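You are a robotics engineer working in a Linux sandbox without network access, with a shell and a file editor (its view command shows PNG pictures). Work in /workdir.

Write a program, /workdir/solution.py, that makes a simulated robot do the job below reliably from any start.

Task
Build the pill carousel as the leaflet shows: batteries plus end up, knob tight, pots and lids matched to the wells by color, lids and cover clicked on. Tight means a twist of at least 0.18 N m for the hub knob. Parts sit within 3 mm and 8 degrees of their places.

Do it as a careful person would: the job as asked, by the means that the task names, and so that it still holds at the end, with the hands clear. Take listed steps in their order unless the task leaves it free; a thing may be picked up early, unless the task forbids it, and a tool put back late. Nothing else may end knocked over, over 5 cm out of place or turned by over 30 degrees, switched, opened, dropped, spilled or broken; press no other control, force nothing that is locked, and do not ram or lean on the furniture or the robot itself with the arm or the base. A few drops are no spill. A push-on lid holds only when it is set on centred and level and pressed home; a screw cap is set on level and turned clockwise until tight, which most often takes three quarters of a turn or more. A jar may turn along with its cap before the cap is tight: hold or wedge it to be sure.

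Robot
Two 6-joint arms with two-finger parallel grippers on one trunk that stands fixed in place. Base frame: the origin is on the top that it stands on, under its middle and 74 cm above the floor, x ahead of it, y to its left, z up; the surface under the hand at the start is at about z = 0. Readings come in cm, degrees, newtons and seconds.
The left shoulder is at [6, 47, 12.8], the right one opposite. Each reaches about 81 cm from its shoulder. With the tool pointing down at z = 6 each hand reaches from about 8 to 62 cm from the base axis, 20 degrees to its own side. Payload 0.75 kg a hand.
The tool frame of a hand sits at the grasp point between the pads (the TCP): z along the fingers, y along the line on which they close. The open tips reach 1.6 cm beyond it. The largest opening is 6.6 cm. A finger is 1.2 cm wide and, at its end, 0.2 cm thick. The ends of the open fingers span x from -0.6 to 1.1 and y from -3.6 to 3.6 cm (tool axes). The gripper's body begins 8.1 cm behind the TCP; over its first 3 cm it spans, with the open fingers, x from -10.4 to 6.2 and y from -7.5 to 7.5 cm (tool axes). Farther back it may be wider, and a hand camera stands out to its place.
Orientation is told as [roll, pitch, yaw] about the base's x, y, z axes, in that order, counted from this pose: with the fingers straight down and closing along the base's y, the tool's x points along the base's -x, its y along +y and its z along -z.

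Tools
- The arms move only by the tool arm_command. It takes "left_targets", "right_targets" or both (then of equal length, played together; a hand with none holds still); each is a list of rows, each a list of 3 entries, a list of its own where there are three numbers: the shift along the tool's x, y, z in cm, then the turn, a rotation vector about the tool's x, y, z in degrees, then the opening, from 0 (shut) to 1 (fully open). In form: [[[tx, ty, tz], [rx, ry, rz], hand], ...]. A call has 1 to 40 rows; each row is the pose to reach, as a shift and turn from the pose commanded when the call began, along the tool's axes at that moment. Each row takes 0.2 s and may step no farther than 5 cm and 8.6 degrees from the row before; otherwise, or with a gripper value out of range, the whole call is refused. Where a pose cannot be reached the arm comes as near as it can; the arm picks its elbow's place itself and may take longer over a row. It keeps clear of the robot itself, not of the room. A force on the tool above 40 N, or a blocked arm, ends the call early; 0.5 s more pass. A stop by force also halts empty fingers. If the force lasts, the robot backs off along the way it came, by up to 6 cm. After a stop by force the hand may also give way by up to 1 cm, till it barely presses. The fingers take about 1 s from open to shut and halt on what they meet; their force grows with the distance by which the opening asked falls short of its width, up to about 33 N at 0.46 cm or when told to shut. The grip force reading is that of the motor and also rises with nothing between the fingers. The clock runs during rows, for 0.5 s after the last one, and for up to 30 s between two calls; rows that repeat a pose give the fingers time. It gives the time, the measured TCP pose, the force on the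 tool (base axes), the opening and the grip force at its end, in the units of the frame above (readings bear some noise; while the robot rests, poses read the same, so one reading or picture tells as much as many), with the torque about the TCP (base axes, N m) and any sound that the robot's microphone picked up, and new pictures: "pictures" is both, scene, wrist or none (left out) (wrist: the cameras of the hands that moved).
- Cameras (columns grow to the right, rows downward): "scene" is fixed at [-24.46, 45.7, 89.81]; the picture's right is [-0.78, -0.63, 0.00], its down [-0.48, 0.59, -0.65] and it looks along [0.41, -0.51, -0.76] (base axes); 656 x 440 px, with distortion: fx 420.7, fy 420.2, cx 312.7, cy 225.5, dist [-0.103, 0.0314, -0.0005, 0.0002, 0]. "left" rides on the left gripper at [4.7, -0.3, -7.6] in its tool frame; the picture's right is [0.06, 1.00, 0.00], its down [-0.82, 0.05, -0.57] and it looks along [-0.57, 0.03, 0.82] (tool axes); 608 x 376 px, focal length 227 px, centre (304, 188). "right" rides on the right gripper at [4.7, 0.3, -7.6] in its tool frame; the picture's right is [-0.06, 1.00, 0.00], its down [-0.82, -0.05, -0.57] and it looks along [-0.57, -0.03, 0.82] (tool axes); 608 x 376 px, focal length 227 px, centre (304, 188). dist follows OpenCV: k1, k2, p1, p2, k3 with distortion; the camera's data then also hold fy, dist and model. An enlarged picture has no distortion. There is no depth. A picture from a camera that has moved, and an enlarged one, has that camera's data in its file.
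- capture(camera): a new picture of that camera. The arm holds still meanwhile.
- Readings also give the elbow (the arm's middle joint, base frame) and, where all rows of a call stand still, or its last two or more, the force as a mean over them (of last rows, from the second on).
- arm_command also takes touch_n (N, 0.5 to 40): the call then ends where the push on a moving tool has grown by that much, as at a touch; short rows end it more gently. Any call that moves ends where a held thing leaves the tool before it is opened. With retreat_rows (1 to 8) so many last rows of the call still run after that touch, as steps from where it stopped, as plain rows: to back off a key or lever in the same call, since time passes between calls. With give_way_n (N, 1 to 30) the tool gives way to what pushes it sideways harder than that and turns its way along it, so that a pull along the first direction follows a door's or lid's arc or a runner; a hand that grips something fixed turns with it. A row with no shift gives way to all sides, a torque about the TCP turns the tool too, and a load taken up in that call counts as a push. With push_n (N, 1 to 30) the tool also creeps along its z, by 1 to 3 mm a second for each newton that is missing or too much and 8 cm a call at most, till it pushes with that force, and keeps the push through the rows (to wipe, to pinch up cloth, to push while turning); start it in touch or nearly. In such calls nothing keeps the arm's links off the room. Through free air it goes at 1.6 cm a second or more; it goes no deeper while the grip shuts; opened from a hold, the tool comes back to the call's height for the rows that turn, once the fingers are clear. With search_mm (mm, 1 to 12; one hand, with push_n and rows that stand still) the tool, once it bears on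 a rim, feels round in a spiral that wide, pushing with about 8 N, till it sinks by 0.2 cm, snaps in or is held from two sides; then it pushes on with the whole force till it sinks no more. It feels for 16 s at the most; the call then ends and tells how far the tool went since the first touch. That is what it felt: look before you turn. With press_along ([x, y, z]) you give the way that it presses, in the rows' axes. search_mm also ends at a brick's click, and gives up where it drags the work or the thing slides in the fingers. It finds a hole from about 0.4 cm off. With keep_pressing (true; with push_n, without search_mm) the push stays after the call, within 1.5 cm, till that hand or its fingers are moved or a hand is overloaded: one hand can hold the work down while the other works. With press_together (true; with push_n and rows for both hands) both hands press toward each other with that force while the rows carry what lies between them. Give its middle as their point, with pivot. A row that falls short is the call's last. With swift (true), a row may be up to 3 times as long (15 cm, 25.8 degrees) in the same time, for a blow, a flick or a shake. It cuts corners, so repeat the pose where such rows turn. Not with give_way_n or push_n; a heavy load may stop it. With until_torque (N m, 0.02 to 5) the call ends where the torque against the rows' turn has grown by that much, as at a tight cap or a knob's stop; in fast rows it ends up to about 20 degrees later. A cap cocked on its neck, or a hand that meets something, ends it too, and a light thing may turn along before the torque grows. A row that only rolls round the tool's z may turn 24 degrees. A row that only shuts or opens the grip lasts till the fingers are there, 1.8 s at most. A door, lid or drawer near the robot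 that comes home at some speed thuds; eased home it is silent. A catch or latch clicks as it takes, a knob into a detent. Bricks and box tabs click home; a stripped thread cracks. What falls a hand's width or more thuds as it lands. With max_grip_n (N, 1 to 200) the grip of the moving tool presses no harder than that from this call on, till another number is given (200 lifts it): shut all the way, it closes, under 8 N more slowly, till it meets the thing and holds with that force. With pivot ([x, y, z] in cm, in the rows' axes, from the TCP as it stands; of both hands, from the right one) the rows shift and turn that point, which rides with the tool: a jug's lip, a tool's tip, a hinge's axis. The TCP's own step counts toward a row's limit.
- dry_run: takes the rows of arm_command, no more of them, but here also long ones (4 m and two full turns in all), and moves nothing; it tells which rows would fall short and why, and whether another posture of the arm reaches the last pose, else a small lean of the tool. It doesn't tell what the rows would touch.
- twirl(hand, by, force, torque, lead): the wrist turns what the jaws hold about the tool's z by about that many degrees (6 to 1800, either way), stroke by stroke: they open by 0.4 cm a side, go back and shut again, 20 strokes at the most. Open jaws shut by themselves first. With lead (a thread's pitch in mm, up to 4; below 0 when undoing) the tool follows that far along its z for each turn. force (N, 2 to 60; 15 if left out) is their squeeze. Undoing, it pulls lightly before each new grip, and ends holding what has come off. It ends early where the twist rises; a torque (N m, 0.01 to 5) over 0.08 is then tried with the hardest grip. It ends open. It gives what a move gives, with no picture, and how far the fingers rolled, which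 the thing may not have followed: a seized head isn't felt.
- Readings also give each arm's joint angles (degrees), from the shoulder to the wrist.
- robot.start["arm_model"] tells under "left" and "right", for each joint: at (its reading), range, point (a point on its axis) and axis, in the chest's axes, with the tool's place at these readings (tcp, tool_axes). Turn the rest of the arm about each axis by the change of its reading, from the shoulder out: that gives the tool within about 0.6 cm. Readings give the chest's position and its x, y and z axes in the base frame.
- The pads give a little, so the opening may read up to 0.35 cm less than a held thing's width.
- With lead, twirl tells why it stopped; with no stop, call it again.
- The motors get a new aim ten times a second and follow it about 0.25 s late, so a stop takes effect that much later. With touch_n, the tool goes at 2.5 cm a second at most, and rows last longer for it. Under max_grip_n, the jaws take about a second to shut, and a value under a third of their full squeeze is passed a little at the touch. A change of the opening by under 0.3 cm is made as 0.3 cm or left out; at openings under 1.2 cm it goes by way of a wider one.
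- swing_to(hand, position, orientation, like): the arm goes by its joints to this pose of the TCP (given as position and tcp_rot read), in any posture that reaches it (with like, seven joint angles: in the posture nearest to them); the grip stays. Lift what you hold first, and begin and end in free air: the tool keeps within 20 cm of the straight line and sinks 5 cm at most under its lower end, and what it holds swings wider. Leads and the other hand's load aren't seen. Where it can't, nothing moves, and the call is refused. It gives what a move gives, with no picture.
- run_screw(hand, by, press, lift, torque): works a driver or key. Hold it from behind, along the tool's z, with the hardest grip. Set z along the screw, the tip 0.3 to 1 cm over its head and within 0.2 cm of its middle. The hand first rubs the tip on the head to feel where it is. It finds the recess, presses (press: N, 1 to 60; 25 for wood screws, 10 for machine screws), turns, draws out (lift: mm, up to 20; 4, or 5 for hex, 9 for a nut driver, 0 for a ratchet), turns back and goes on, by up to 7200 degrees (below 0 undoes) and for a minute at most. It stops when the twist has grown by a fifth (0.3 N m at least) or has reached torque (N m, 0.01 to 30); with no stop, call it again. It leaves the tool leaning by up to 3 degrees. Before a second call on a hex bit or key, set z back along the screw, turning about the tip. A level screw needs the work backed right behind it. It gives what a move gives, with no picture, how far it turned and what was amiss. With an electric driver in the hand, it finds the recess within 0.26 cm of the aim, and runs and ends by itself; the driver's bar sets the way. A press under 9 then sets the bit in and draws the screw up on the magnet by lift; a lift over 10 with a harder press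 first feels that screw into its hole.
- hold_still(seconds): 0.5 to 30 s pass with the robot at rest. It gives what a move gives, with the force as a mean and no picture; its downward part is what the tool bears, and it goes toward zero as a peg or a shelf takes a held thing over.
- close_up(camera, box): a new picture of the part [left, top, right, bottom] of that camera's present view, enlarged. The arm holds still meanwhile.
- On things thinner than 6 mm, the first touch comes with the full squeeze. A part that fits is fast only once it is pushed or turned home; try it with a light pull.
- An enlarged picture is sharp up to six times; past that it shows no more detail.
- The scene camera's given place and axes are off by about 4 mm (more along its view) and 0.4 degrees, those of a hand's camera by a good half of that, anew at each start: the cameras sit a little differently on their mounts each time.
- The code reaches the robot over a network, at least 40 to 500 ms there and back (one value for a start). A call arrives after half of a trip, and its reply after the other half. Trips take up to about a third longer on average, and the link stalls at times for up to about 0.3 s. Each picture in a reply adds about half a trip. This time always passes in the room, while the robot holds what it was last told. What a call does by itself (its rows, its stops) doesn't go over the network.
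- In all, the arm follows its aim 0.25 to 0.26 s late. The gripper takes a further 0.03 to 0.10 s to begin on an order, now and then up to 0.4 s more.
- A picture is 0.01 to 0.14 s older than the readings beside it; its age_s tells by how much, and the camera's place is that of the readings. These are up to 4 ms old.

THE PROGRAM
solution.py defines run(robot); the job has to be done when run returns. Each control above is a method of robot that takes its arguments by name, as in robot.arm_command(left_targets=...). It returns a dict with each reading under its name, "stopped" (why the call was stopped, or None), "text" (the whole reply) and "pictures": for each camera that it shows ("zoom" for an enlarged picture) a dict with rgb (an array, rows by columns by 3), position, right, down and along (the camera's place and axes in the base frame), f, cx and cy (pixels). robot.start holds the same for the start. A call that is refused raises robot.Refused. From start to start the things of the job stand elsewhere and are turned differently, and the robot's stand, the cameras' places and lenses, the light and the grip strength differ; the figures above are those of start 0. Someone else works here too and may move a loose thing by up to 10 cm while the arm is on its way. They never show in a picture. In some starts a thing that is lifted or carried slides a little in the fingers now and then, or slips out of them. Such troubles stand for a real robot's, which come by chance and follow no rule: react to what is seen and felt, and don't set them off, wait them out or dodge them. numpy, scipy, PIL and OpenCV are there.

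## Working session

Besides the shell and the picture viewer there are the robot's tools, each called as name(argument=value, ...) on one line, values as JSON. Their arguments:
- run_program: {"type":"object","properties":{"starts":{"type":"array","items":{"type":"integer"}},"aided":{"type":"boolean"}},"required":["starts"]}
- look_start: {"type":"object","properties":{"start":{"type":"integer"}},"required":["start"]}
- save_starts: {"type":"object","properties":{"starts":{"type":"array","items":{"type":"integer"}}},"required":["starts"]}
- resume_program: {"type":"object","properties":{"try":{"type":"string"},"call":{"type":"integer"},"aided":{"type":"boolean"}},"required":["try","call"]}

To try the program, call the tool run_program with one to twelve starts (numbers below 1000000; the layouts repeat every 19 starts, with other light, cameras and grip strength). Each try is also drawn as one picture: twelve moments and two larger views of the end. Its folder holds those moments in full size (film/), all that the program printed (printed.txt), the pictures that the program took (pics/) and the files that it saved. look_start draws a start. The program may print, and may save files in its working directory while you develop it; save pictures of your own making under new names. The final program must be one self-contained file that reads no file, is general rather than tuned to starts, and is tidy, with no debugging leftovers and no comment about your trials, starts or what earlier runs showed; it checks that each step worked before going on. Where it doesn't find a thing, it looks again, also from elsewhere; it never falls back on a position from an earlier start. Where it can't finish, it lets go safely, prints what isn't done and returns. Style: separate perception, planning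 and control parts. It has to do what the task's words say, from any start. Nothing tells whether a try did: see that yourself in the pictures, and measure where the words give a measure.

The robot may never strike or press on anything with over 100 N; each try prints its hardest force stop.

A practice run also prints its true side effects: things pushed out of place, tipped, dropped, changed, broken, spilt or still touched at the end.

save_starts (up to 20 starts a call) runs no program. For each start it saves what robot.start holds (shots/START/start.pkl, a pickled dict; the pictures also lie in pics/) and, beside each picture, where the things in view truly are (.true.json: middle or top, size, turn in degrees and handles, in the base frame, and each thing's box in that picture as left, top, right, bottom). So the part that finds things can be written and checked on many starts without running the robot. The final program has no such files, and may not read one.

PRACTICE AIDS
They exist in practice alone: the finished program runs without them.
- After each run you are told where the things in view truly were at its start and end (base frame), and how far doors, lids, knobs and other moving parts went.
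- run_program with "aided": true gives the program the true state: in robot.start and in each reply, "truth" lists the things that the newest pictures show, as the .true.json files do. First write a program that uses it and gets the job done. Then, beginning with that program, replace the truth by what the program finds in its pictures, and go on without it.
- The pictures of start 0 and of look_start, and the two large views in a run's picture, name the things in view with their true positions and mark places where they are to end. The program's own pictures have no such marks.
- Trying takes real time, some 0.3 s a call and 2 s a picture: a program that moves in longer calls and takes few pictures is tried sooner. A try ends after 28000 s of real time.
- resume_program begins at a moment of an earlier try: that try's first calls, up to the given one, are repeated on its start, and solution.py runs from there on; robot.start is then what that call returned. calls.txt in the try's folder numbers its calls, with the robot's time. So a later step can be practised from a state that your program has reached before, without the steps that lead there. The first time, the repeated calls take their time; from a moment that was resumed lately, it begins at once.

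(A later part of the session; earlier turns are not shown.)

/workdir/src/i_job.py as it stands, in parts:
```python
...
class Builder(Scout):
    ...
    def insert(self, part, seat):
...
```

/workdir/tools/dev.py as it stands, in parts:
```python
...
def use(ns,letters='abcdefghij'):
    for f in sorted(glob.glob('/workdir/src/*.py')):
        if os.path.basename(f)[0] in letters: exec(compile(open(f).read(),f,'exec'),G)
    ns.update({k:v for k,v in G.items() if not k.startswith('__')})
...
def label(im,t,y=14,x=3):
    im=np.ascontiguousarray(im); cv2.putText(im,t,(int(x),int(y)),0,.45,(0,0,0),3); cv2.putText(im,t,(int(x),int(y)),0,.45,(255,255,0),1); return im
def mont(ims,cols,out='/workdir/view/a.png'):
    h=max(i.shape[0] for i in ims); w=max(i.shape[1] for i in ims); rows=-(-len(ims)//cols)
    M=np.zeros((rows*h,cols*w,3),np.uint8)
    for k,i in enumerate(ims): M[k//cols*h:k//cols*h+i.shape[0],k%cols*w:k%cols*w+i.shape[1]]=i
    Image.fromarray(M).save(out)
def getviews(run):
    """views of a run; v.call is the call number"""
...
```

```bash
cd /workdir && grep -v -E "cand|travel|audit|found" runs/015_start6/notes.txt | cut -c1-210 | sed -n 151,215p; grep -E "found|cand battery" runs/015_start6/notes.txt | cut -c1-200 | head -50; ls runs/015_start6 | head -30
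```

```text
[162 p49 669s]    observe base left sup 0.30 133 miss [0.57 1.56 0.37] [-16.     0.54   0.39] sur inf now [ 34.29   8.67 -89.54] tint [341.74   0.34   0.27]
[162 p49 669s]    SEATED wheel [ 0.03  0.11 -0.12] 0.12
[165 p49 681s]    slide off [-0.03  0.01  0.19] F [-1.1, 1.6, -1.9]
[166 p50 682s]    observe base left sup 0.68 126 miss [-0.05  0.06  0.08] [-0.15 -0.24 -1.37] sur 1.12 now [ 34.26   8.72 -89.69] tint None
[166 p50 683s]    observe wheel left sup 0.69 1621 miss [ 0.    0.02 -0.11] [0.19 0.01 0.12] sur 2.01 now [ 34.39   8.68 -89.49] tint [46.    0.07  0.84]
[166 p50 683s]    FITTED wheel [0.04 0.13 0.  ] 0.19
[166 p50 683s] CHECKPOINT 166 knob
[166 p50 683s] MOVE knob left cost 0.06 lean 0.00 twist 2.60 -6.11 play 0.90 0.90 stop None
[168 p51 691s]    observe knob left sup 0.68 95 miss [-0.01 -0.02 -0.12] [-0.41 -0.23 -0.01] sur 0.65 now [19.72 31.95 -0.07] tint [212.31   0.1    0.26]
[169 p51 695s]    slide off [-0.08  0.12 -0.14] F [-4.4, 4.0, -0.4]
[169 p51 695s]    line up 0 [-0.04  0.07]
[170 p51 698s]    line up 1 [0.06 0.08]
[171 p51 702s]    line up 2 [-0.04 -0.13]
[172 p51 705s]    line up 3 [ 0.05 -0.02]
[173 p51 708s]    slide off [-0.05  0.07 -0.03] F [-0.8, 0.5, -1.9]
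[174 p51 711s]    gripped knob gap 3.23 33.10 off [-0.05  0.04 -0.02]
[176 p52 725s]    in hand knob sup 0.49 172 pos [-0.19  0.09  2.17] moved [-0.12  0.09  0.09] [ 0.07 -0.07 -0.29] tint [210.     0.22   0.11]
[176 p52 725s]    observe wheel left sup 0.48 686 miss [ 0.05 -0.03 -0.19] [ 0.54  0.12 -0.02] sur 4.15 now [ 34.41   8.67 -89.52] tint [50.4   0.06  0.78]
[177 p52 732s]    slide off [ 0.11  0.22 -0.13] F [1.8, -1.3, -1.4]
[178 p53 735s]    in hand knob sup 0.53 190 pos [-0.16  0.1   2.16] moved [ 0.03  0.01 -0.02] [-0.1   0.3  -0.02] tint [214.29   0.22   0.19]
[178 p53 736s]    observe wheel left sup 0.47 514 miss [ 0.01 -0.01 -0.13] [ 0.66  0.28 -0.02] sur 3.05 now [ 34.4    8.67 -89.57] tint [55.38  0.06  0.83]
[178 p53 736s]    line up 0 [0.11 0.25]
[179 p53 746s]    line up 1 [0.02 0.01]
[180 p53 751s]    dip moved [ 0.01 -0.34 -0.26  0.06  0.16 -0.01]
[180 p53 751s]    ENTRY knob 0 [ 0.02 -0.04 -0.14] F [-0.1, 1.1, 1.0] stretch 50.16
[181 p53 757s]    dip moved [ 0.03 -0.39  0.07 -0.09 -0.12 -0.04]
[182 p54 758s]    in hand knob sup 0.49 176 pos [-0.17  0.11  2.18] moved [-0.01  0.01  0.03] [-0.04 -0.1  -0.11] tint [210.     0.21   0.11]
[182 p54 759s]    observe wheel left sup 0.47 675 miss [ 0.04 -0.02 -0.11] [0.51 0.01 0.09] sur 2.68 now [ 34.43   8.66 -89.53] tint [55.38  0.06  0.85]
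[183 p54 764s]    slide off [-0.07  0.07 -0.02] F [-3.5, 5.2, -3.8]
[184 p55 767s]    in hand knob sup 0.49 191 pos [-0.16  0.12  2.18] moved [ 0.02  0.01 -0.01] [-0.06  0.18 -0.08] tint [220.     0.21   0.11]
[184 p55 767s]    observe wheel left sup 0.48 527 miss [-0.01  0.   -0.08] [ 0.7  -0.1   0.12] sur 2.18 now [ 34.41   8.66 -89.54] tint [57.6   0.06  0.84]
[184 p55 767s]    line up 0 [-0.08  0.1 ]
[185 p55 777s]    line up 1 [-0.04  0.06]
[186 p55 785s]    line up 2 [-0.03  0.05]
[187 p55 792s]    dip moved [-0.01 -0.54  0.06 -0.02 -0.31 -0.  ]
[187 p55 792s]    ENTRY knob 1 [ 0.02 -0.   -0.14] F [-0.8, -1.0, -0.3] stretch 50.12
[188 p55 798s]    dip moved [ 0.02  0.11 -0.34 -0.01 -0.01  0.02]
[189 p56 800s]    in hand knob sup 0.49 175 pos [-0.18  0.12  2.2 ] moved [-0.02  0.    0.02] [ 0.08 -0.38 -0.04] tint [210.     0.19   0.11]
[189 p56 801s]    observe wheel left sup 0.47 679 miss [ 0.01 -0.01 -0.08] [ 0.39 -0.07  0.11] sur 2.11 now [ 34.41   8.66 -89.49] tint [53.33  0.06  0.84]
[190 p56 808s]    slide off [-0.05  0.14 -0.04] F [-1.2, 0.9, -1.1]
[191 p57 810s]    in hand knob sup 0.51 195 pos [-0.16  0.13  2.19] moved [ 0.02  0.01 -0.01] [-0.07  0.25 -0.04] tint [210.     0.23   0.17]
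[191 p57 810s]    observe wheel left sup 0.49 517 miss [ 0.03  0.   -0.05] [ 0.69 -0.1   0.11] sur 1.65 now [ 34.43   8.66 -89.5 ] tint [60.    0.06  0.89]
[191 p57 810s]    line up 0 [-0.07  0.17]
[192 p57 818s]    line up 1 [-0.03  0.05]
[193 p57 823s]    line up 2 [-0.06  0.08]
[194 p57 829s]    line up 3 [-0.09  0.1 ]
[195 p57 835s]    line up 4 [-0.07  0.07]
[196 p57 840s]    line up 5 [-0.1   0.11]
[197 p57 844s]    line up 6 [ 0.02 -0.05]
[198 p57 850s]    dip moved [-0.01 -0.48 -0.07 -0.08  0.19  0.01]
[198 p57 850s]    ENTRY knob 2 [ 0.01  0.01 -0.12] F [-0.5, -0.1, 1.3] stretch 50.24
[199 p57 855s]    dip moved [-0.02 -0.02 -0.12 -0.01 -0.12 -0.01]
[200 p58 858s]    in hand knob sup 0.48 179 pos [-0.18  0.13  2.21] moved [-0.02  0.    0.02] [ 0.11 -0.6  -0.09] tint [222.86   0.23   0.12]
[200 p58 858s]    observe wheel left sup 0.47 663 miss [-0.02 -0.01 -0.07] [ 0.31 -0.05  0.05] sur 1.83 now [ 34.41   8.67 -89.48] tint [55.71  0.07  0.83]
[201 p58 864s]    slide off [ 0.04 -0.02 -0.01] F [2.5, -3.1, -0.3]
[202 p59 866s]    in hand knob sup 0.48 185 pos [-0.17  0.14  2.2 ] moved [ 0.01  0.   -0.  ] [-0.02  0.1  -0.11] tint [217.14   0.24   0.17]
[202 p59 867s]    observe wheel left sup 0.47 589 miss [ 0.01 -0.   -0.05] [ 0.12 -0.01 -0.02] sur 1.15 now [ 34.41   8.67 -89.51] tint [60.    0.06  0.86]
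[202 p59 867s]    line up 0 [ 0.03 -0.01]
[203 p59 876s]    dip moved [ 0.   -0.41 -0.17 -0.06  0.15 -0.09]
[203 p59 876s]    ENTRY knob 3 [ 0.05 -0.01 -0.13] F [-3.3, 5.1, -0.3] stretch 50.45
[204 p59 881s]    dip moved [ 0.   -0.23  0.13 -0.01 -0.14  0.  ]
[205 p60 883s]    in hand knob sup 0.49 181 pos [-0.18  0.14  2.21] moved [-0.01  0.    0.  ] [ 0.08 -0.57 -0.07] tint [214.29   0.23   0.12]
[205 p60 883s]    observe wheel left sup 0.47 655 miss [-0.01  0.02 -0.06] [ 0.37 -0.04  0.07] sur 1.74 now [ 34.4    8.69 -89.49] tint [64.62  0.06  0.84]
[206 p60 890s]    slide off [-0.02  0.08  0.05] F [-2.7, 4.4, -1.3]
[207 p61 892s]    in hand knob sup 0.48 190 pos [-0.17  0.14  2.21] moved [ 0.01  0.   -0.  ] [-0.08  0.06 -0.02] tint [217.5    0.24   0.13]
[44 p20 107s] found leaflet [55.36  4.74 -0.21] sup 0.81 [240.    0.1   0.5]
[44 p20 116s] found base [ 33.59   8.47 -88.73] sup 0.65 [205.     0.1    0.45]
[44 p20 122s] found wheel [ 40.2   33.48 -72.98] sup 0.71 [46.15  0.06  0.82]
[44 p20 133s] found green pot [ 24.36 -29.26  -0.  ] sup 0.90 [123.57   0.47   0.35]
[44 p20 133s] found orange pot [ 21.94 -43.08  -0.  ] sup 0.90 [23.64  0.84  0.46]
[44 p20 133s] found blue pot [ 31.16 -22.    -0.01] sup 0.89 [222.3    0.64   0.38]
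[44 p20 133s] found purple pot [ 19.67 -19.09  -0.  ] sup 0.88 [275.53   0.54   0.37]
[44 p20 133s] found yellow pot [ 31.23 -29.85  -0.01] sup 0.88 [48.29  0.81  0.61]
[44 p20 133s] found pink pot [ 29.49 -13.3   -0.02] sup 0.88 [321.25   0.36   0.52]
[44 p20 133s] found red pot [ 20.24 -12.5    0.  ] sup 0.82 [4.41 0.78 0.34]
[44 p20 159s] found orange lid [ 50.03 -20.7    0.  ] sup 0.89 [24.16  0.48  0.63]
[44 p20 159s] found pink lid [ 43.74 -12.51   0.01] sup 0.87 [335.45   0.31   0.55]
[44 p20 159s] found red lid [ 46.97 -39.32   0.  ] sup 0.86 [9.   0.51 0.69]
[44 p20 159s] found green lid [ 37.36 -29.66   0.01] sup 0.78 [127.69   0.41   0.55]
[44 p20 159s] found yellow lid [ 36.86 -12.46   0.06] sup 0.72 [50.53  0.75  0.99]
[44 p20 159s] found blue lid [49.29 -1.84 -0.  ] sup 0.83 [219.6    0.51   0.77]
[44 p20 188s] found cover [ 43.41  54.32 121.91] sup 0.84 [110.     0.02   0.94]
[44 p20 190s] found knob [19.75 31.96  0.04] sup 0.75 [77.14  0.03  0.4 ]
[44 p20 194s]    cand battery left merit 0.63 0.63 72 [32.37 56.51 -0.09] -0.01 [157.5    0.03   0.96] True
[44 p20 194s]    cand battery left merit 0.54 0.54 78 [25.77 49.97 -0.13] -0.00 [92.31  0.03  0.87] True
[44 p20 195s]    cand battery left merit 0.64 0.64 73 [32.3  56.46 -0.01] -0.00 [0. 0. 1.] True
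[44 p20 195s]    cand battery left merit 0.59 0.68 47 [25.73 49.96 -0.15] 0.00 [90.  0.  1.] True
[44 p20 196s]    cand battery left merit 0.55 0.55 83 [32.24 56.42  0.04] 0.00 [68.57  0.02  0.65] True
[44 p20 196s]    cand battery left merit 0.49 0.49 41 [25.62 49.92  0.15] -0.04 [200.     0.03   0.39] True
[44 p20 209s] found battery [32.23 56.45  0.04] sup 0.64 [0. 0. 1.]
[44 p20 209s] found battery [25.64 49.98  0.09] sup 0.68 [90.  0.  1.]
[44 p20 211s] found bushing [20.24 40.22 -0.02] sup 0.77 [31.85  0.55  0.58]
[46 p21 246s] found purple lid [ 51.68 -31.6    0.35] sup 0.74 [270.67   0.5    0.69]
[53 p23 269s]    cand battery left merit 0.67 0.67 73 [33.04 64.16 -0.15] 0.00 [210.     0.01   0.56] True
[53 p23 269s] found battery [32.98 64.07 -0.05] sup 0.67 [210.     0.01   0.56]
calls.txt
ck_106.pkl
ck_129.pkl
ck_147.pkl
ck_166.pkl
ck_44.pkl
ck_76.pkl
film
film.png
log.pkl
notes.txt
pics
printed.txt
solution.py
```

```bash
cd /workdir && grep -v -E "cand|travel|audit|found" runs/015_start2/notes.txt | cut -c1-190 | sed -n 10,75p; echo; grep -v -E "cand|travel|audit|found" runs/015_start14/notes.txt | cut -c1-190 | sed -n 10,60p
```

```text
[44 p20 219s] CHECKPOINT 44 battery
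[44 p20 219s] MOVE battery left cost 0.79 lean 0.00 twist -5.56 -2.59 play 0.90 0.90 stop None
[47 p21 259s]    observe battery left sup 0.60 119 miss [ 0.77 -0.15  0.06] [-1.92 -8.89 -0.02] sur 7.08 now [36.97 50.07  0.06] tint [2.5  0.06 0.76]
[47 p21 259s] MISHAP the battery is not where it was
[48 p21 262s]    slide off [0.08 0.01 0.09] F [4.6, -0.3, 1.0]
[48 p21 262s] SEARCH battery [36.97 50.07]
[51 p22 270s] MOVE battery left cost 0.79 lean 0.00 twist -5.45 -2.59 play 0.90 0.90 stop None
[53 p23 276s]    observe battery left sup 0.58 128 miss [-0.03  0.06  0.19] [ 0.52 -0.46  0.01] sur 0.81 now [36.99 50.12  0.19] tint [357.5    0.06   0.78]
[54 p23 280s]    slide off [-0.04  0.02 -0.08] F [-0.3, 0.2, -2.6]
[54 p23 280s]    line up 0 [-0.03  0.03]
[55 p23 283s]    slide off [-0.2   0.02 -0.04] F [-1.6, 0.5, -2.6]
[56 p23 285s]    gripped battery gap 2.44 32.80 off [-0.17  0.03 -0.02]
[58 p24 301s]    in hand battery sup 0.58 247 pos [-0.01 -0.11  4.91] moved [-0.03 -0.1   0.23] [-0.15 -0.11  0.22] tint [274.29   0.14   0.2 ]
[58 p24 301s]    observe base left sup 0.71 516 miss [-0.05  0.06  0.47] [ 0.26  0.64 -0.34] sur 3.84 now [ 23.09   6.21 -14.98] tint None
[59 p24 306s]    slide off [-0.08 -0.12 -0.09] F [2.7, -5.6, -1.2]
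[60 p25 308s]    in hand battery sup 0.56 252 pos [ 0.06 -0.12  4.93] moved [ 0.07 -0.01  0.02] [ 0.02  0.04 -0.07] tint [270.     0.14   0.17]
[60 p25 308s]    observe base left sup 0.68 492 miss [-0.    0.02  0.24] [0.55 0.64 0.05] sur 2.40 now [ 23.08   6.25 -15.05] tint None
[60 p25 308s]    line up 0 [-0.06 -0.14]
[61 p25 316s]    line up 1 [0.02 0.02]
[62 p25 320s]    dip moved [-0.04  0.14 -0.27  0.    0.07 -0.05]
[62 p25 320s]    ENTRY battery 0 [ 0.04  0.06 -0.54] F [-4.5, 8.2, -5.0] stretch 57.50
[63 p25 326s]    slide off [0.02 0.02 0.35] F [-8.0, 12.4, -3.0]
[64 p26 328s]    in hand battery sup 0.39 269 pos [ 0.1  -0.12  4.97] moved [0.04 0.   0.04] [-0.24 -0.2   0.04] tint [264.     0.13   0.15]
[64 p26 328s] MISHAP the battery does not show between the fingers
[65 p26 335s]    slide off [ 0.09 -0.07 -0.  ] F [3.2, -3.8, -0.5]
[67 p27 342s]    in hand battery sup 0.59 244 pos [ 0.11 -0.13  4.97] moved [ 0.05 -0.02  0.03] [-0.02 -0.07 -0.06] tint [264.     0.11   0.18]
[67 p27 342s]    observe base left sup 0.72 522 miss [-0.03 -0.01  0.22] [0.42 0.73 0.09] sur 2.18 now [ 23.04   6.25 -15.05] tint None
[68 p27 348s]    slide off [ 0.01  0.07 -0.31] F [-3.2, 6.2, -4.7]
[69 p28 351s]    in hand battery sup 0.57 261 pos [ 0.17 -0.17  4.96] moved [ 0.06 -0.04 -0.  ] [ 0.15 -0.02 -0.08] tint [270.     0.12   0.16]
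[69 p28 351s]    observe base left sup 0.68 465 miss [-0.03 -0.    0.19] [0.51 0.61 0.1 ] sur 2.09 now [ 23.02   6.26 -15.08] tint None
[70 p28 357s]    dip moved [-0.03  0.18 -0.52  0.1   0.16 -0.04]
[70 p28 357s]    line up 0 [ 0.09 -0.05]
[71 p28 361s]    line up 1 [0.05 0.04]
[72 p28 366s]    line up 2 [0.17 0.09]
[73 p28 370s]    line up 3 [-0.03  0.16]
[74 p28 374s]    line up 4 [-0.01  0.15]
[75 p28 378s]    line up 5 [0.03 0.  ]
[76 p28 380s]    dip moved [ 0.03 -0.14  0.21 -0.2  -0.23  0.05]
[76 p28 380s]    ENTRY battery 0 [ 0.04  0.08 -0.52] F [-4.6, 9.4, -3.6] stretch 57.54
[77 p28 384s]    slide off [0.02 0.06 0.31] F [-1.9, 3.4, -0.9]
[78 p29 386s]    in hand battery sup 0.40 273 pos [ 0.2  -0.16  5.  ] moved [0.03 0.01 0.03] [-0.26 -0.04 -0.09] tint [245.45   0.11   0.19]
[78 p29 386s] MISHAP the battery does not show between the fingers
[79 p29 394s]    slide off [ 0.03 -0.01  0.15] F [3.8, -5.7, 0.3]
[81 p30 398s]    in hand battery sup 0.57 259 pos [ 0.21 -0.17  4.99] moved [ 0.04 -0.    0.03] [-0.14  0.02  0.  ] tint [249.23   0.14   0.19]
[81 p30 399s]    observe base left sup 0.72 506 miss [-0.   -0.03  0.16] [0.35 0.61 0.12] sur 1.81 now [ 23.01   6.25 -15.05] tint None
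[82 p30 403s]    slide off [-0.1  -0.01  0.04] F [-4.1, 7.0, -2.1]
[83 p31 406s]    in hand battery sup 0.58 263 pos [ 0.26 -0.19  4.98] moved [ 0.05 -0.02 -0.02] [0.01 0.05 0.01] tint [264.     0.11   0.18]
[83 p31 406s]    observe base left sup 0.69 494 miss [-0.03 -0.    0.15] [0.49 0.52 0.16] sur 1.74 now [ 22.99   6.25 -15.03] tint None
[83 p31 406s]    line up 0 [-0.13  0.02]
[84 p31 412s]    line up 1 [-0.13  0.15]
[85 p31 415s]    line up 2 [-0.12  0.21]
[86 p31 417s]    line up 3 [-0.01  0.08]
[87 p31 420s]    line up 4 [0.03 0.08]
[88 p31 422s]    line up 5 [ 0.03 -0.02]
[89 p31 425s]    dip moved [-0.02  0.1  -0.52  0.    0.48  0.07]
[89 p31 425s]    ENTRY battery 0 [-0.    0.05 -0.37] F [3.1, -4.0, -1.3] stretch 57.66
[90 p31 429s]    slide off [-0.    0.08  0.37] F [-7.8, 13.0, -2.8]
[91 p32 431s]    in hand battery sup 0.40 274 pos [ 0.27 -0.19  5.01] moved [ 0.01 -0.    0.03] [-0.09 -0.14  0.02] tint [265.71   0.15   0.18]
[91 p32 431s] MISHAP the battery does not show between the fingers
[92 p32 435s]    slide off [-0.    0.02  0.04] F [7.0, -11.2, 1.1]
[94 p33 440s]    in hand battery sup 0.57 262 pos [ 0.27 -0.2   5.01] moved [ 0.02 -0.01  0.03] [-0.04 -0.07  0.02] tint [264.     0.1    0.19]
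[94 p33 440s]    observe base left sup 0.72 506 miss [0.03 0.01 0.11] [0.36 0.55 0.1 ] sur 1.57 now [ 23.01   6.26 -14.99] tint None
[95 p33 444s]    slide off [-0.08  0.1  -0.27] F [-2.6, 6.1, -3.6]
[96 p34 446s]    in hand battery sup 0.53 269 pos [ 0.32 -0.22  4.99] moved [ 0.04 -0.03 -0.02] [0.18 0.05 0.04] tint [250.     0.12   0.19]
[96 p34 446s]    observe base left sup 0.68 467 miss [-0.02 -0.    0.14] [0.38 0.43 0.08] sur 1.55 now [ 23.     6.27 -15.01] tint None
[97 p34 451s]    dip moved [-0.03 -0.21 -0.    0.1  -0.32 -0.02]

[63 p29 318s] MOVE battery left cost 1.23 lean 10.00 twist -2.09 5.56 play 0.90 0.90 stop None
[65 p30 325s]    observe battery left sup 0.64 141 miss [-0.06 -0.08  0.14] [ 0.17 -0.56 -0.09] sur 0.73 now [44.82 58.87 -0.07] tint [0. 0. 1.]
[66 p30 329s]    slide off [0.05 0.06 0.05] F [2.3, 1.4, 0.6]
[66 p30 329s]    line up 0 [0.04 0.06]
[67 p30 332s]    slide off [-0.08  0.03 -0.01] F [2.2, 0.3, -0.5]
[68 p30 335s]    gripped battery gap 2.46 31.60 off [-0.06  0.03  0.01]
[70 p31 356s]    in hand battery sup 0.62 212 pos [ 0.67 -0.01  4.49] moved [-0.03 -0.   -0.09] [ 0.27 -0.69 -0.08] tint [245.45   0.12   0.37]
[70 p31 357s]    observe base left sup 0.74 723 miss [-0.07  0.06  0.13] [0.02 0.29 0.1 ] sur 1.50 now [ 31.51   9.16 -89.67] tint None
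[71 p31 364s]    slide off [-0.03  0.1  -0.06] F [-3.7, 9.3, -5.0]
[72 p32 366s]    in hand battery sup 0.60 218 pos [ 0.69 -0.04  4.54] moved [ 0.01 -0.03  0.05] [ 0.14 -0.15  0.  ] tint [242.61   0.11   0.4 ]
[72 p32 366s]    observe base left sup 0.73 683 miss [-0.01 -0.01  0.05] [-0.02  0.45 -0.08] sur 1.18 now [ 31.5    9.16 -89.7 ] tint None
[72 p32 366s]    line up 0 [-0.04  0.1 ]
[73 p32 371s]    line up 1 [-0.01 -0.03]
[74 p32 374s]    dip moved [ 0.03  0.05  0.14 -0.05 -0.26 -0.05]
[74 p32 374s]    ENTRY battery 0 [-0.04  0.01 -0.67] F [4.4, -11.1, 0.8] stretch 55.77
[75 p32 377s]    slide off [ 0.08 -0.11  0.28] F [5.9, -14.4, 3.6]
[76 p33 381s]    in hand battery sup 0.42 158 pos [0.24 0.07 3.55] moved [-0.45  0.1  -0.99] [-1.46  2.04 -0.17] tint None
[76 p33 381s] MISHAP the battery does not show between the fingers
[77 p33 384s]    slide off [-0.02  0.1   0.18] F [-2.8, 5.1, -2.8]
[79 p34 388s]    in hand battery sup 0.66 208 pos [ 0.72 -0.04  4.55] moved [ 0.03 -0.    0.  ] [-0.17  0.11  0.05] tint [247.2    0.13   0.39]
[79 p34 388s]    observe base left sup 0.74 720 miss [-0.01  0.01  0.06] [0.12 0.28 0.03] sur 0.96 now [ 31.49   9.17 -89.66] tint None
[80 p34 392s]    slide off [-0.07  0.1   0.04] F [-5.4, 10.6, -3.8]
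[81 p35 394s]    in hand battery sup 0.60 225 pos [ 0.74 -0.06  4.56] moved [ 0.02 -0.02  0.01] [0.19 0.02 0.03] tint [242.5    0.12   0.4 ]
[81 p35 394s]    observe base left sup 0.73 684 miss [ 0.01 -0.01  0.02] [-0.02  0.45 -0.11] sur 1.12 now [ 31.5    9.17 -89.71] tint None
[81 p35 394s]    line up 0 [-0.08  0.13]
[82 p35 399s]    line up 1 [ 0.06 -0.11]
[83 p35 402s]    line up 2 [ 0.11 -0.01]
[84 p35 405s]    line up 3 [ 0.16 -0.11]
[85 p35 410s]    line up 4 [-0.02  0.02]
[86 p35 412s]    dip moved [ 0.01 -0.25  0.07 -0.07 -0.1   0.03]
[86 p35 412s]    ENTRY battery 0 [-0.02  0.06 -0.33] F [-2.8, 5.7, -1.4] stretch 55.78
[87 p35 415s]    slide off [ 0.05 -0.1   0.26] F [3.1, -7.5, 1.8]
[88 p36 417s]    in hand battery sup 0.41 154 pos [0.31 0.03 3.39] moved [-0.43  0.09 -1.17] [-2.02  0.79  0.13] tint None
[88 p36 417s] MISHAP the battery does not show between the fingers
[89 p36 421s]    slide off [ 0.06 -0.08 -0.03] F [6.3, -14.2, 1.4]
[91 p37 425s]    in hand battery sup 0.64 218 pos [ 0.75 -0.06  4.55] moved [ 0.01 -0.   -0.01] [-0.21 -0.06  0.08] tint [240.     0.12   0.38]
[91 p37 425s]    observe base left sup 0.74 706 miss [-0.03  0.    0.02] [0.1  0.23 0.01] sur 0.72 now [ 31.47   9.17 -89.7 ] tint None
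[92 p37 429s]    slide off [-0.09  0.02 -0.1 ] F [-5.1, 9.8, -3.5]
[93 p38 431s]    in hand battery sup 0.58 225 pos [ 0.76 -0.05  4.56] moved [0.01 0.01 0.01] [-0.24  0.03  0.08] tint [245.71   0.11   0.38]
[93 p38 431s]    observe base left sup 0.74 730 miss [-0.    0.    0.03] [ 0.01  0.29 -0.04] sur 0.79 now [ 31.47   9.17 -89.71] tint None
[93 p38 431s]    line up 0 [-0.08  0.04]
[94 p38 436s]    line up 1 [-0.03  0.04]
[95 p38 440s]    line up 2 [-0.08  0.02]
[96 p38 444s]    line up 3 [ 0.01 -0.04]
[97 p38 448s]    dip moved [ 0.03  0.15 -0.09 -0.06  0.15  0.05]
[97 p38 448s]    ENTRY battery 0 [-0.05  0.08 -0.65] F [-3.2, 9.4, -4.9] stretch 55.87
[98 p38 451s]    slide off [-0.02 -0.1   0.27] F [4.7, -12.8, 5.3]
[99 p39 453s]    in hand battery sup 0.44 156 pos [0.22 0.05 3.63] moved [-0.53  0.1  -0.93] [-1.46  1.47 -0.14] tint None
[99 p39 453s] MISHAP the battery does not show between the fingers
[100 p39 458s]    slide off [ 0.07 -0.11 -0.02] F [7.0, -13.2, 1.2]
[102 p40 463s]    in hand battery sup 0.66 217 pos [ 0.77 -0.08  4.55] moved [ 0.01 -0.03 -0.01] [ 0.21 -0.05  0.02] tint [242.61   0.12   0.37]
```

```bash
cd /workdir && sed -n '106,170p' runs/015_start6/calls.txt | cut -c1-150; tail -3 runs/015_start6/calls.txt | cut -c1-200; tail -5 runs/015_start6/notes.txt | cut -c1-200; nproc; free -g
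```

```text
106 242.4 s close_up
107 247.2 s arm_command
108 250.9 s arm_command
109 251.0 s close_up
110 253.5 s arm_command
111 255.9 s arm_command
112 257.6 s arm_command
113 264.8 s arm_command
114 264.9 s close_up
115 267.7 s arm_command
116 270.4 s arm_command
117 270.5 s close_up
118 273.1 s arm_command
119 275.7 s arm_command
120 278.2 s arm_command
121 280.2 s arm_command
122 281.8 s arm_command
123 283.2 s arm_command
124 284.2 s arm_command
125 284.3 s close_up
126 285.7 s arm_command
127 287.2 s arm_command
128 290.0 s arm_command
129 290.1 s close_up
130 295.6 s arm_command
131 295.7 s close_up
132 298.2 s arm_command
133 300.2 s arm_command
134 301.4 s arm_command
135 306.5 s arm_command
136 306.6 s close_up
137 309.5 s arm_command
138 309.6 s close_up
139 313.4 s arm_command
140 315.8 s arm_command
141 317.8 s arm_command
142 321.2 s arm_command
143 321.3 s close_up
144 323.6 s arm_command
145 325.5 s arm_command
146 328.1 s arm_command
147 328.2 s close_up
148 332.6 s arm_command
149 332.7 s close_up
150 336.5 s arm_command
151 338.6 s arm_command
152 339.8 s arm_command
153 343.8 s arm_command
154 343.9 s close_up
155 347.9 s arm_command
156 349.9 s arm_command
157 350.0 s close_up
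158 352.5 s arm_command
159 354.9 s arm_command
160 356.9 s arm_command
161 359.8 s arm_command
162 359.8 s close_up
163 361.5 s arm_command
164 362.5 s arm_command
165 366.5 s arm_command
166 366.6 s close_up
167 371.5 s arm_command
168 371.6 s close_up
169 374.2 s arm_command
170 376.6 s arm_command
438 914.5 s close_up
439 917.1 s arm_command
440 919.0 s arm_command
  File "solution.py", line 1261, in send
    raise Mishap(reply['stopped'])
<run_path>.Mishap: stopped in row 6 (left hand): the force on the tool passed its limit at 40 N (the readings are from after the stop); the commanded pose is now the measured one

[440 p110 2313s] END cpu 179.03
2
               total        used        free      shared  buff/cache   available
Mem:               3           0           3           0           0           3
Swap:              0           0           0
```

View /workdir/runs/015_start6/film.png

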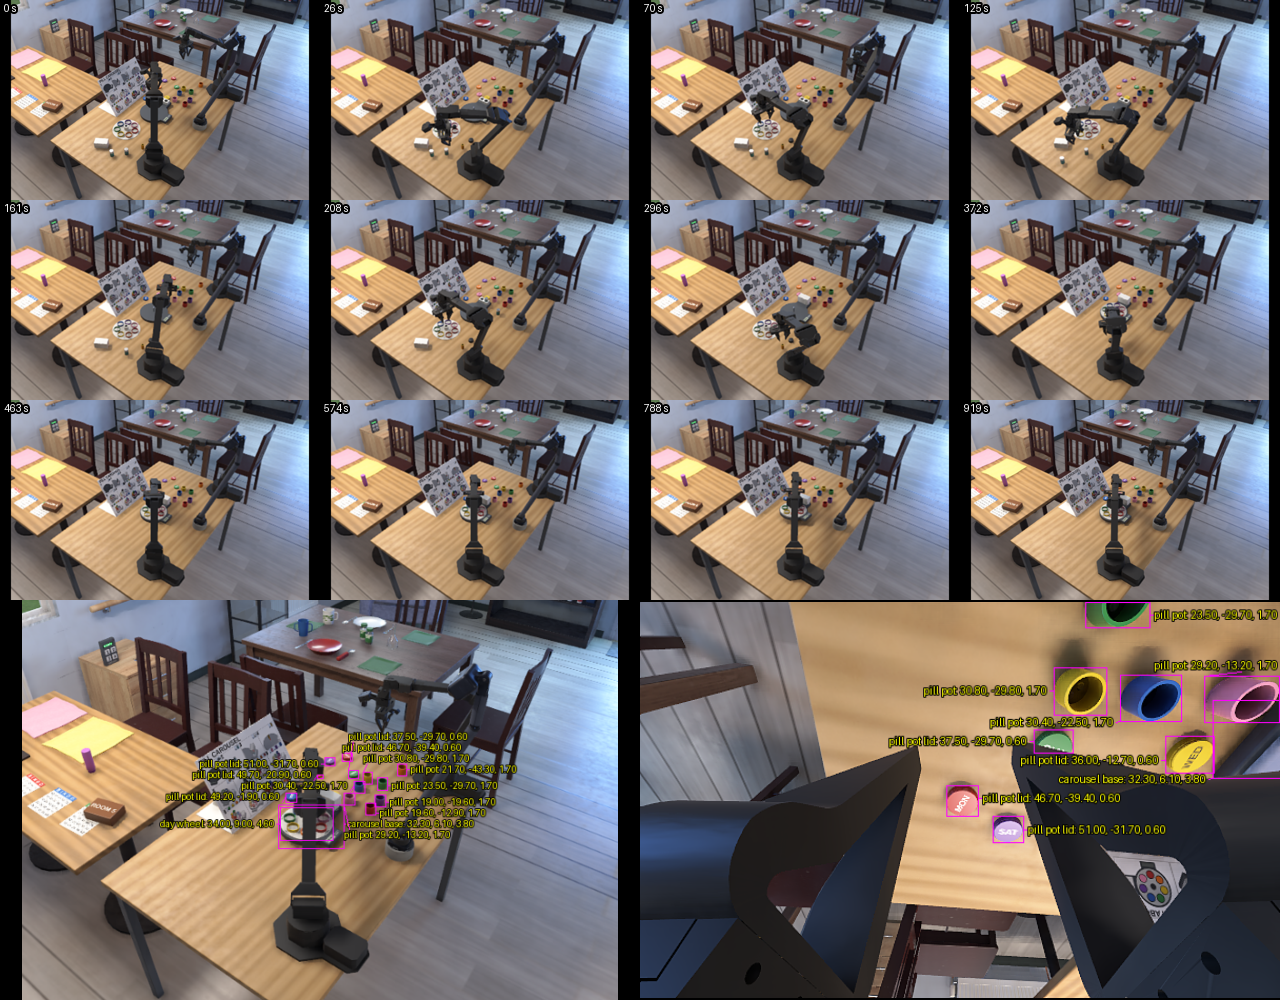

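```bash
cd /workdir && grep -E "ENTRY|MISHAP|STOPPED" runs/015_start6/notes.txt | cut -c1-170 | sed -n 6,60p; grep -n -v -E "cand|travel|audit|found" runs/015_start6/notes.txt | cut -c1-190 | grep -B28 -m1 STOPPED; cat tools/knoblog.py | head -30; ls exp
```

```text
[160 p48 659s]    ENTRY wheel 0 [ 0.04  0.02 -0.65] F [-0.2, 2.5, -2.9] stretch 50.66
[180 p53 751s]    ENTRY knob 0 [ 0.02 -0.04 -0.14] F [-0.1, 1.1, 1.0] stretch 50.16
[187 p55 792s]    ENTRY knob 1 [ 0.02 -0.   -0.14] F [-0.8, -1.0, -0.3] stretch 50.12
[198 p57 850s]    ENTRY knob 2 [ 0.01  0.01 -0.12] F [-0.5, -0.1, 1.3] stretch 50.24
[203 p59 876s]    ENTRY knob 3 [ 0.05 -0.01 -0.13] F [-3.3, 5.1, -0.3] stretch 50.45
[211 p61 909s]    ENTRY knob 4 [ 0.01  0.04 -0.12] F [-4.3, 5.4, -0.1] stretch 50.64
[213 p62 915s] MISHAP the knob does not go in
[220 p64 950s]    ENTRY knob 0 [-0.02  0.05 -0.11] F [-4.3, 5.5, -3.0] stretch 52.99
[232 p66 1054s]    ENTRY knob 1 [ 0.04  0.07 -0.04] F [1.1, 0.0, 1.8] stretch 53.12
[244 p68 1128s]    ENTRY knob 2 [ 0.    0.11 -0.06] F [-1.7, 4.1, 2.0] stretch 53.19
[256 p70 1214s]    ENTRY knob 3 [0.13 0.02 0.03] F [4.7, -5.2, 4.4] stretch 55.13
[268 p73 1300s] MISHAP the knob does not go in
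[321 p84 1596s] MISHAP the knob does not go in
[342 p88 1718s]    ENTRY knob 1 [ 0.02 -0.12  0.16] F [8.1, -15.0, 5.9] stretch 58.29
[352 p90 1781s]    ENTRY knob 2 [0.01 0.05 0.12] F [1.1, -2.2, 4.5] stretch 58.54
[359 p92 1820s]    ENTRY knob 3 [0.03 0.05 0.1 ] F [2.7, -3.7, 3.3] stretch 58.23
[370 p94 1887s]    ENTRY knob 4 [0.03 0.03 0.12] F [-4.2, 7.2, -0.1] stretch 58.55
[372 p95 1894s] MISHAP the knob does not go in
[380 p97 1949s]    ENTRY knob 0 [-0.01  0.03  0.1 ] F [-11.7, 19.4, -6.5] stretch 58.62
[388 p99 1998s]    ENTRY knob 1 [-0.   -0.01  0.09] F [-12.1, 19.5, -9.8] stretch 58.67
[400 p101 2072s]    ENTRY knob 2 [ 0.04 -0.07  0.14] F [-11.7, 18.7, -6.3] stretch 58.68
[411 p103 2138s]    ENTRY knob 3 [ 0.09 -0.1   0.19] F [1.9, -4.6, 3.2] stretch 58.45
[419 p105 2188s]    ENTRY knob 4 [0.03 0.   0.19] F [8.2, -11.8, 4.2] stretch 58.63
[421 p106 2197s] MISHAP the knob does not go in
[434 p108 2277s]    ENTRY knob 0 [ 0.09  0.08 -0.05] F [2.5, -3.1, -1.1] stretch 57.25
[439 p110 2307s] STOPPED stopped in row 3 (left hand): the force on the tool passed its limit at 40 N (the readings are from after the stop); the commanded pose is now th
[439 p110 2307s] MISHAP stopped in row 3 (left hand): the force on the tool passed its limit at 40 N (the readings are from after the stop); the commanded pose is now the
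[440 p110 2313s] STOPPED stopped in row 6 (left hand): the force on the tool passed its limit at 40 N (the readings are from after the stop); the commanded pose is now th
647:[419 p105 2188s]    ENTRY knob 4 [0.03 0.   0.19] F [8.2, -11.8, 4.2] stretch 58.63
648:[420 p105 2194s]    dip moved [ 0.02  0.26  0.17 -0.09 -0.17 -0.01]
649:[421 p106 2197s]    in hand knob sup 0.49 132 pos [-0.61  0.1   1.9 ] moved [ 0.21 -0.    0.23] [ 0.27 12.36  0.1 ] tint [212.     0.34   0.09]
650:[421 p106 2197s]    observe wheel left sup 0.62 487 miss [-0.05  0.14  0.02] [-0.29  0.57  0.22] sur 2.54 now [ 34.36   8.83 -90.57] tint [55.38  0.07  0.77]
651:[421 p106 2197s] MISHAP the knob does not go in
652:[422 p106 2208s]    slide off [ 0.02  0.08 -1.08] F [-7.9, 11.4, -16.2]
654:[424 p107 2214s]    in hand knob sup 0.55 152 pos [-0.64  0.11  2.08] moved [-0.03  0.01  0.18] [0.15 5.24 0.19] tint [213.33   0.33   0.11]
655:[424 p107 2215s]    observe wheel left sup 0.28 477 miss [0.29 0.44 0.1 ] [ 6.35 -0.44  0.7 ] sur inf now [ 34.36   8.83 -90.57] tint [54.55  0.05  0.82]
656:[424 p107 2215s]    REFERENCE MISSING
657:[425 p107 2225s]    slide off [ 0.11  0.11 -0.34] F [6.6, -7.2, -5.1]
658:[426 p108 2227s]    in hand knob sup 0.60 141 pos [-0.66  0.11  2.09] moved [-0.03  0.    0.01] [0.13 0.15 0.05] tint [215.     0.29   0.08]
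659:[426 p108 2227s]    observe wheel left sup 0.58 522 miss [ 0.21 -0.12 -0.01] [-0.03  0.15 -0.55] sur 2.82 now [ 34.56   8.72 -91.01] tint [50.    0.06  0.78]
660:[427 p108 2235s]    dip moved [-0.01  0.36  0.13  0.   -0.14 -0.01]
661:[427 p108 2235s]    line up 0 [0.15 0.08]
662:[428 p108 2242s]    line up 1 [0.1  0.07]
663:[429 p108 2248s]    line up 2 [0.1  0.07]
664:[430 p108 2254s]    line up 3 [0.1  0.07]
665:[431 p108 2259s]    line up 4 [0.1  0.07]
666:[432 p108 2265s]    line up 5 [0.1  0.08]
667:[433 p108 2271s]    line up 6 [0.1  0.08]
668:[434 p108 2277s]    dip moved [-0.01 -0.6  -0.    0.02  0.   -0.18]
669:[434 p108 2277s]    ENTRY knob 0 [ 0.09  0.08 -0.05] F [2.5, -3.1, -1.1] stretch 57.25
670:[435 p108 2284s]    dip moved [-0.05  0.58  0.14  0.13 -0.14  0.09]
671:[436 p109 2286s]    in hand knob sup 0.59 130 pos [-0.86  0.05  1.79] moved [-0.2  -0.06 -0.29] [  1.56 -14.27   0.99] tint [210.     0.28   0.08]
672:[436 p109 2287s]    observe wheel left sup 0.58 520 miss [-0.03 -0.01  0.  ] [-0.03  0.11  0.1 ] sur 0.49 now [ 34.54   8.71 -90.94] tint [54.55  0.06  0.72]
673:[437 p109 2296s]    slide off [ 0.12 -0.07 -0.19] F [-9.0, 14.2, -6.3]
674:[438 p110 2298s]    in hand knob sup 0.50 130 pos [-0.65  0.1   1.87] moved [0.21 0.05 0.08] [-1.23  9.99 -0.83] tint [210.     0.29   0.08]
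675:[438 p110 2298s]    observe wheel left sup 0.63 436 miss [-0.1   0.06  0.02] [-0.28  0.34  0.31] sur 1.98 now [ 34.45   8.76 -90.71] tint [47.14  0.07  0.79]
676:[439 p110 2307s] STOPPED stopped in row 3 (left hand): the force on the tool passed its limit at 40 N (the readings are from after the stop); the commanded pose is now the measured one
import pickle,sys
L=pickle.load(open(f'/workdir/runs/{sys.argv[1]}/log.pkl','rb'))
for i,(n,k,r) in enumerate(L):
    if 'refused' in r: print(r)
    elif 'left_targets' in k: print(i,k['left_targets'][-1][1][2],r['time_s'],r['left_position'],r['left_contact_force'][2],r['left_ft_torque'][2],r['left_joint angles'][-1],r['left_finger_gap'],r.get('heard',''),r['stopped'] or '')
e1.py
e2.py
e3.py
e4.py
```

```bash
cd /workdir && ls runs/015_start6/pics | sed -n '25,60p' | tr '\n' ' '; cat tools/pics.py; cat > /tmp/v.py <<'E'
import sys; sys.path.insert(0,'/workdir/tools')
from dev import *
use(globals(),'abcdef')
V=getviews('/workdir/runs/015_start6')
mont([label(V[k-1].rgb.copy(),f'p{k}') for k in (24,25,27,33,51,52,53,54)],2)
E
python /tmp/v.py
```

```text
030_zoom.json 030_zoom.png 031_zoom.json 031_zoom.png 035_zoom.json 035_zoom.png 037_zoom.json 037_zoom.png 040_zoom.json 040_zoom.png 042_zoom.json 042_zoom.png 045_zoom.json 045_zoom.png 047_zoom.json 047_zoom.png 050_zoom.json 050_zoom.png 052_zoom.json 052_zoom.png 055_zoom.json 055_zoom.png 058_zoom.json 058_zoom.png 062_zoom.json 062_zoom.png 067_zoom.json 067_zoom.png 069_zoom.json 069_zoom.png 076_zoom.json 076_zoom.png 078_zoom.json 078_zoom.png 090_zoom.json 090_zoom.png from dev import *
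# pics.py run cols scale p1 p2 ... (picture counters as in notes)
run=sys.argv[1]; fs=sorted(f for f in glob.glob(f'/workdir/runs/{run}/pics/*.png') if not os.path.basename(f).startswith('000')); sc=float(sys.argv[3]); ps=[]
for a in sys.argv[4:]: ps+=list(range(int(a.split('-')[0]),int(a.split('-')[-1])+1))
mont([label(cv2.resize(np.array(Image.open(fs[p-1]).convert('RGB')),None,fx=sc,fy=sc,interpolation=cv2.INTER_AREA),f'p{p}') for p in ps],int(sys.argv[2]))
```

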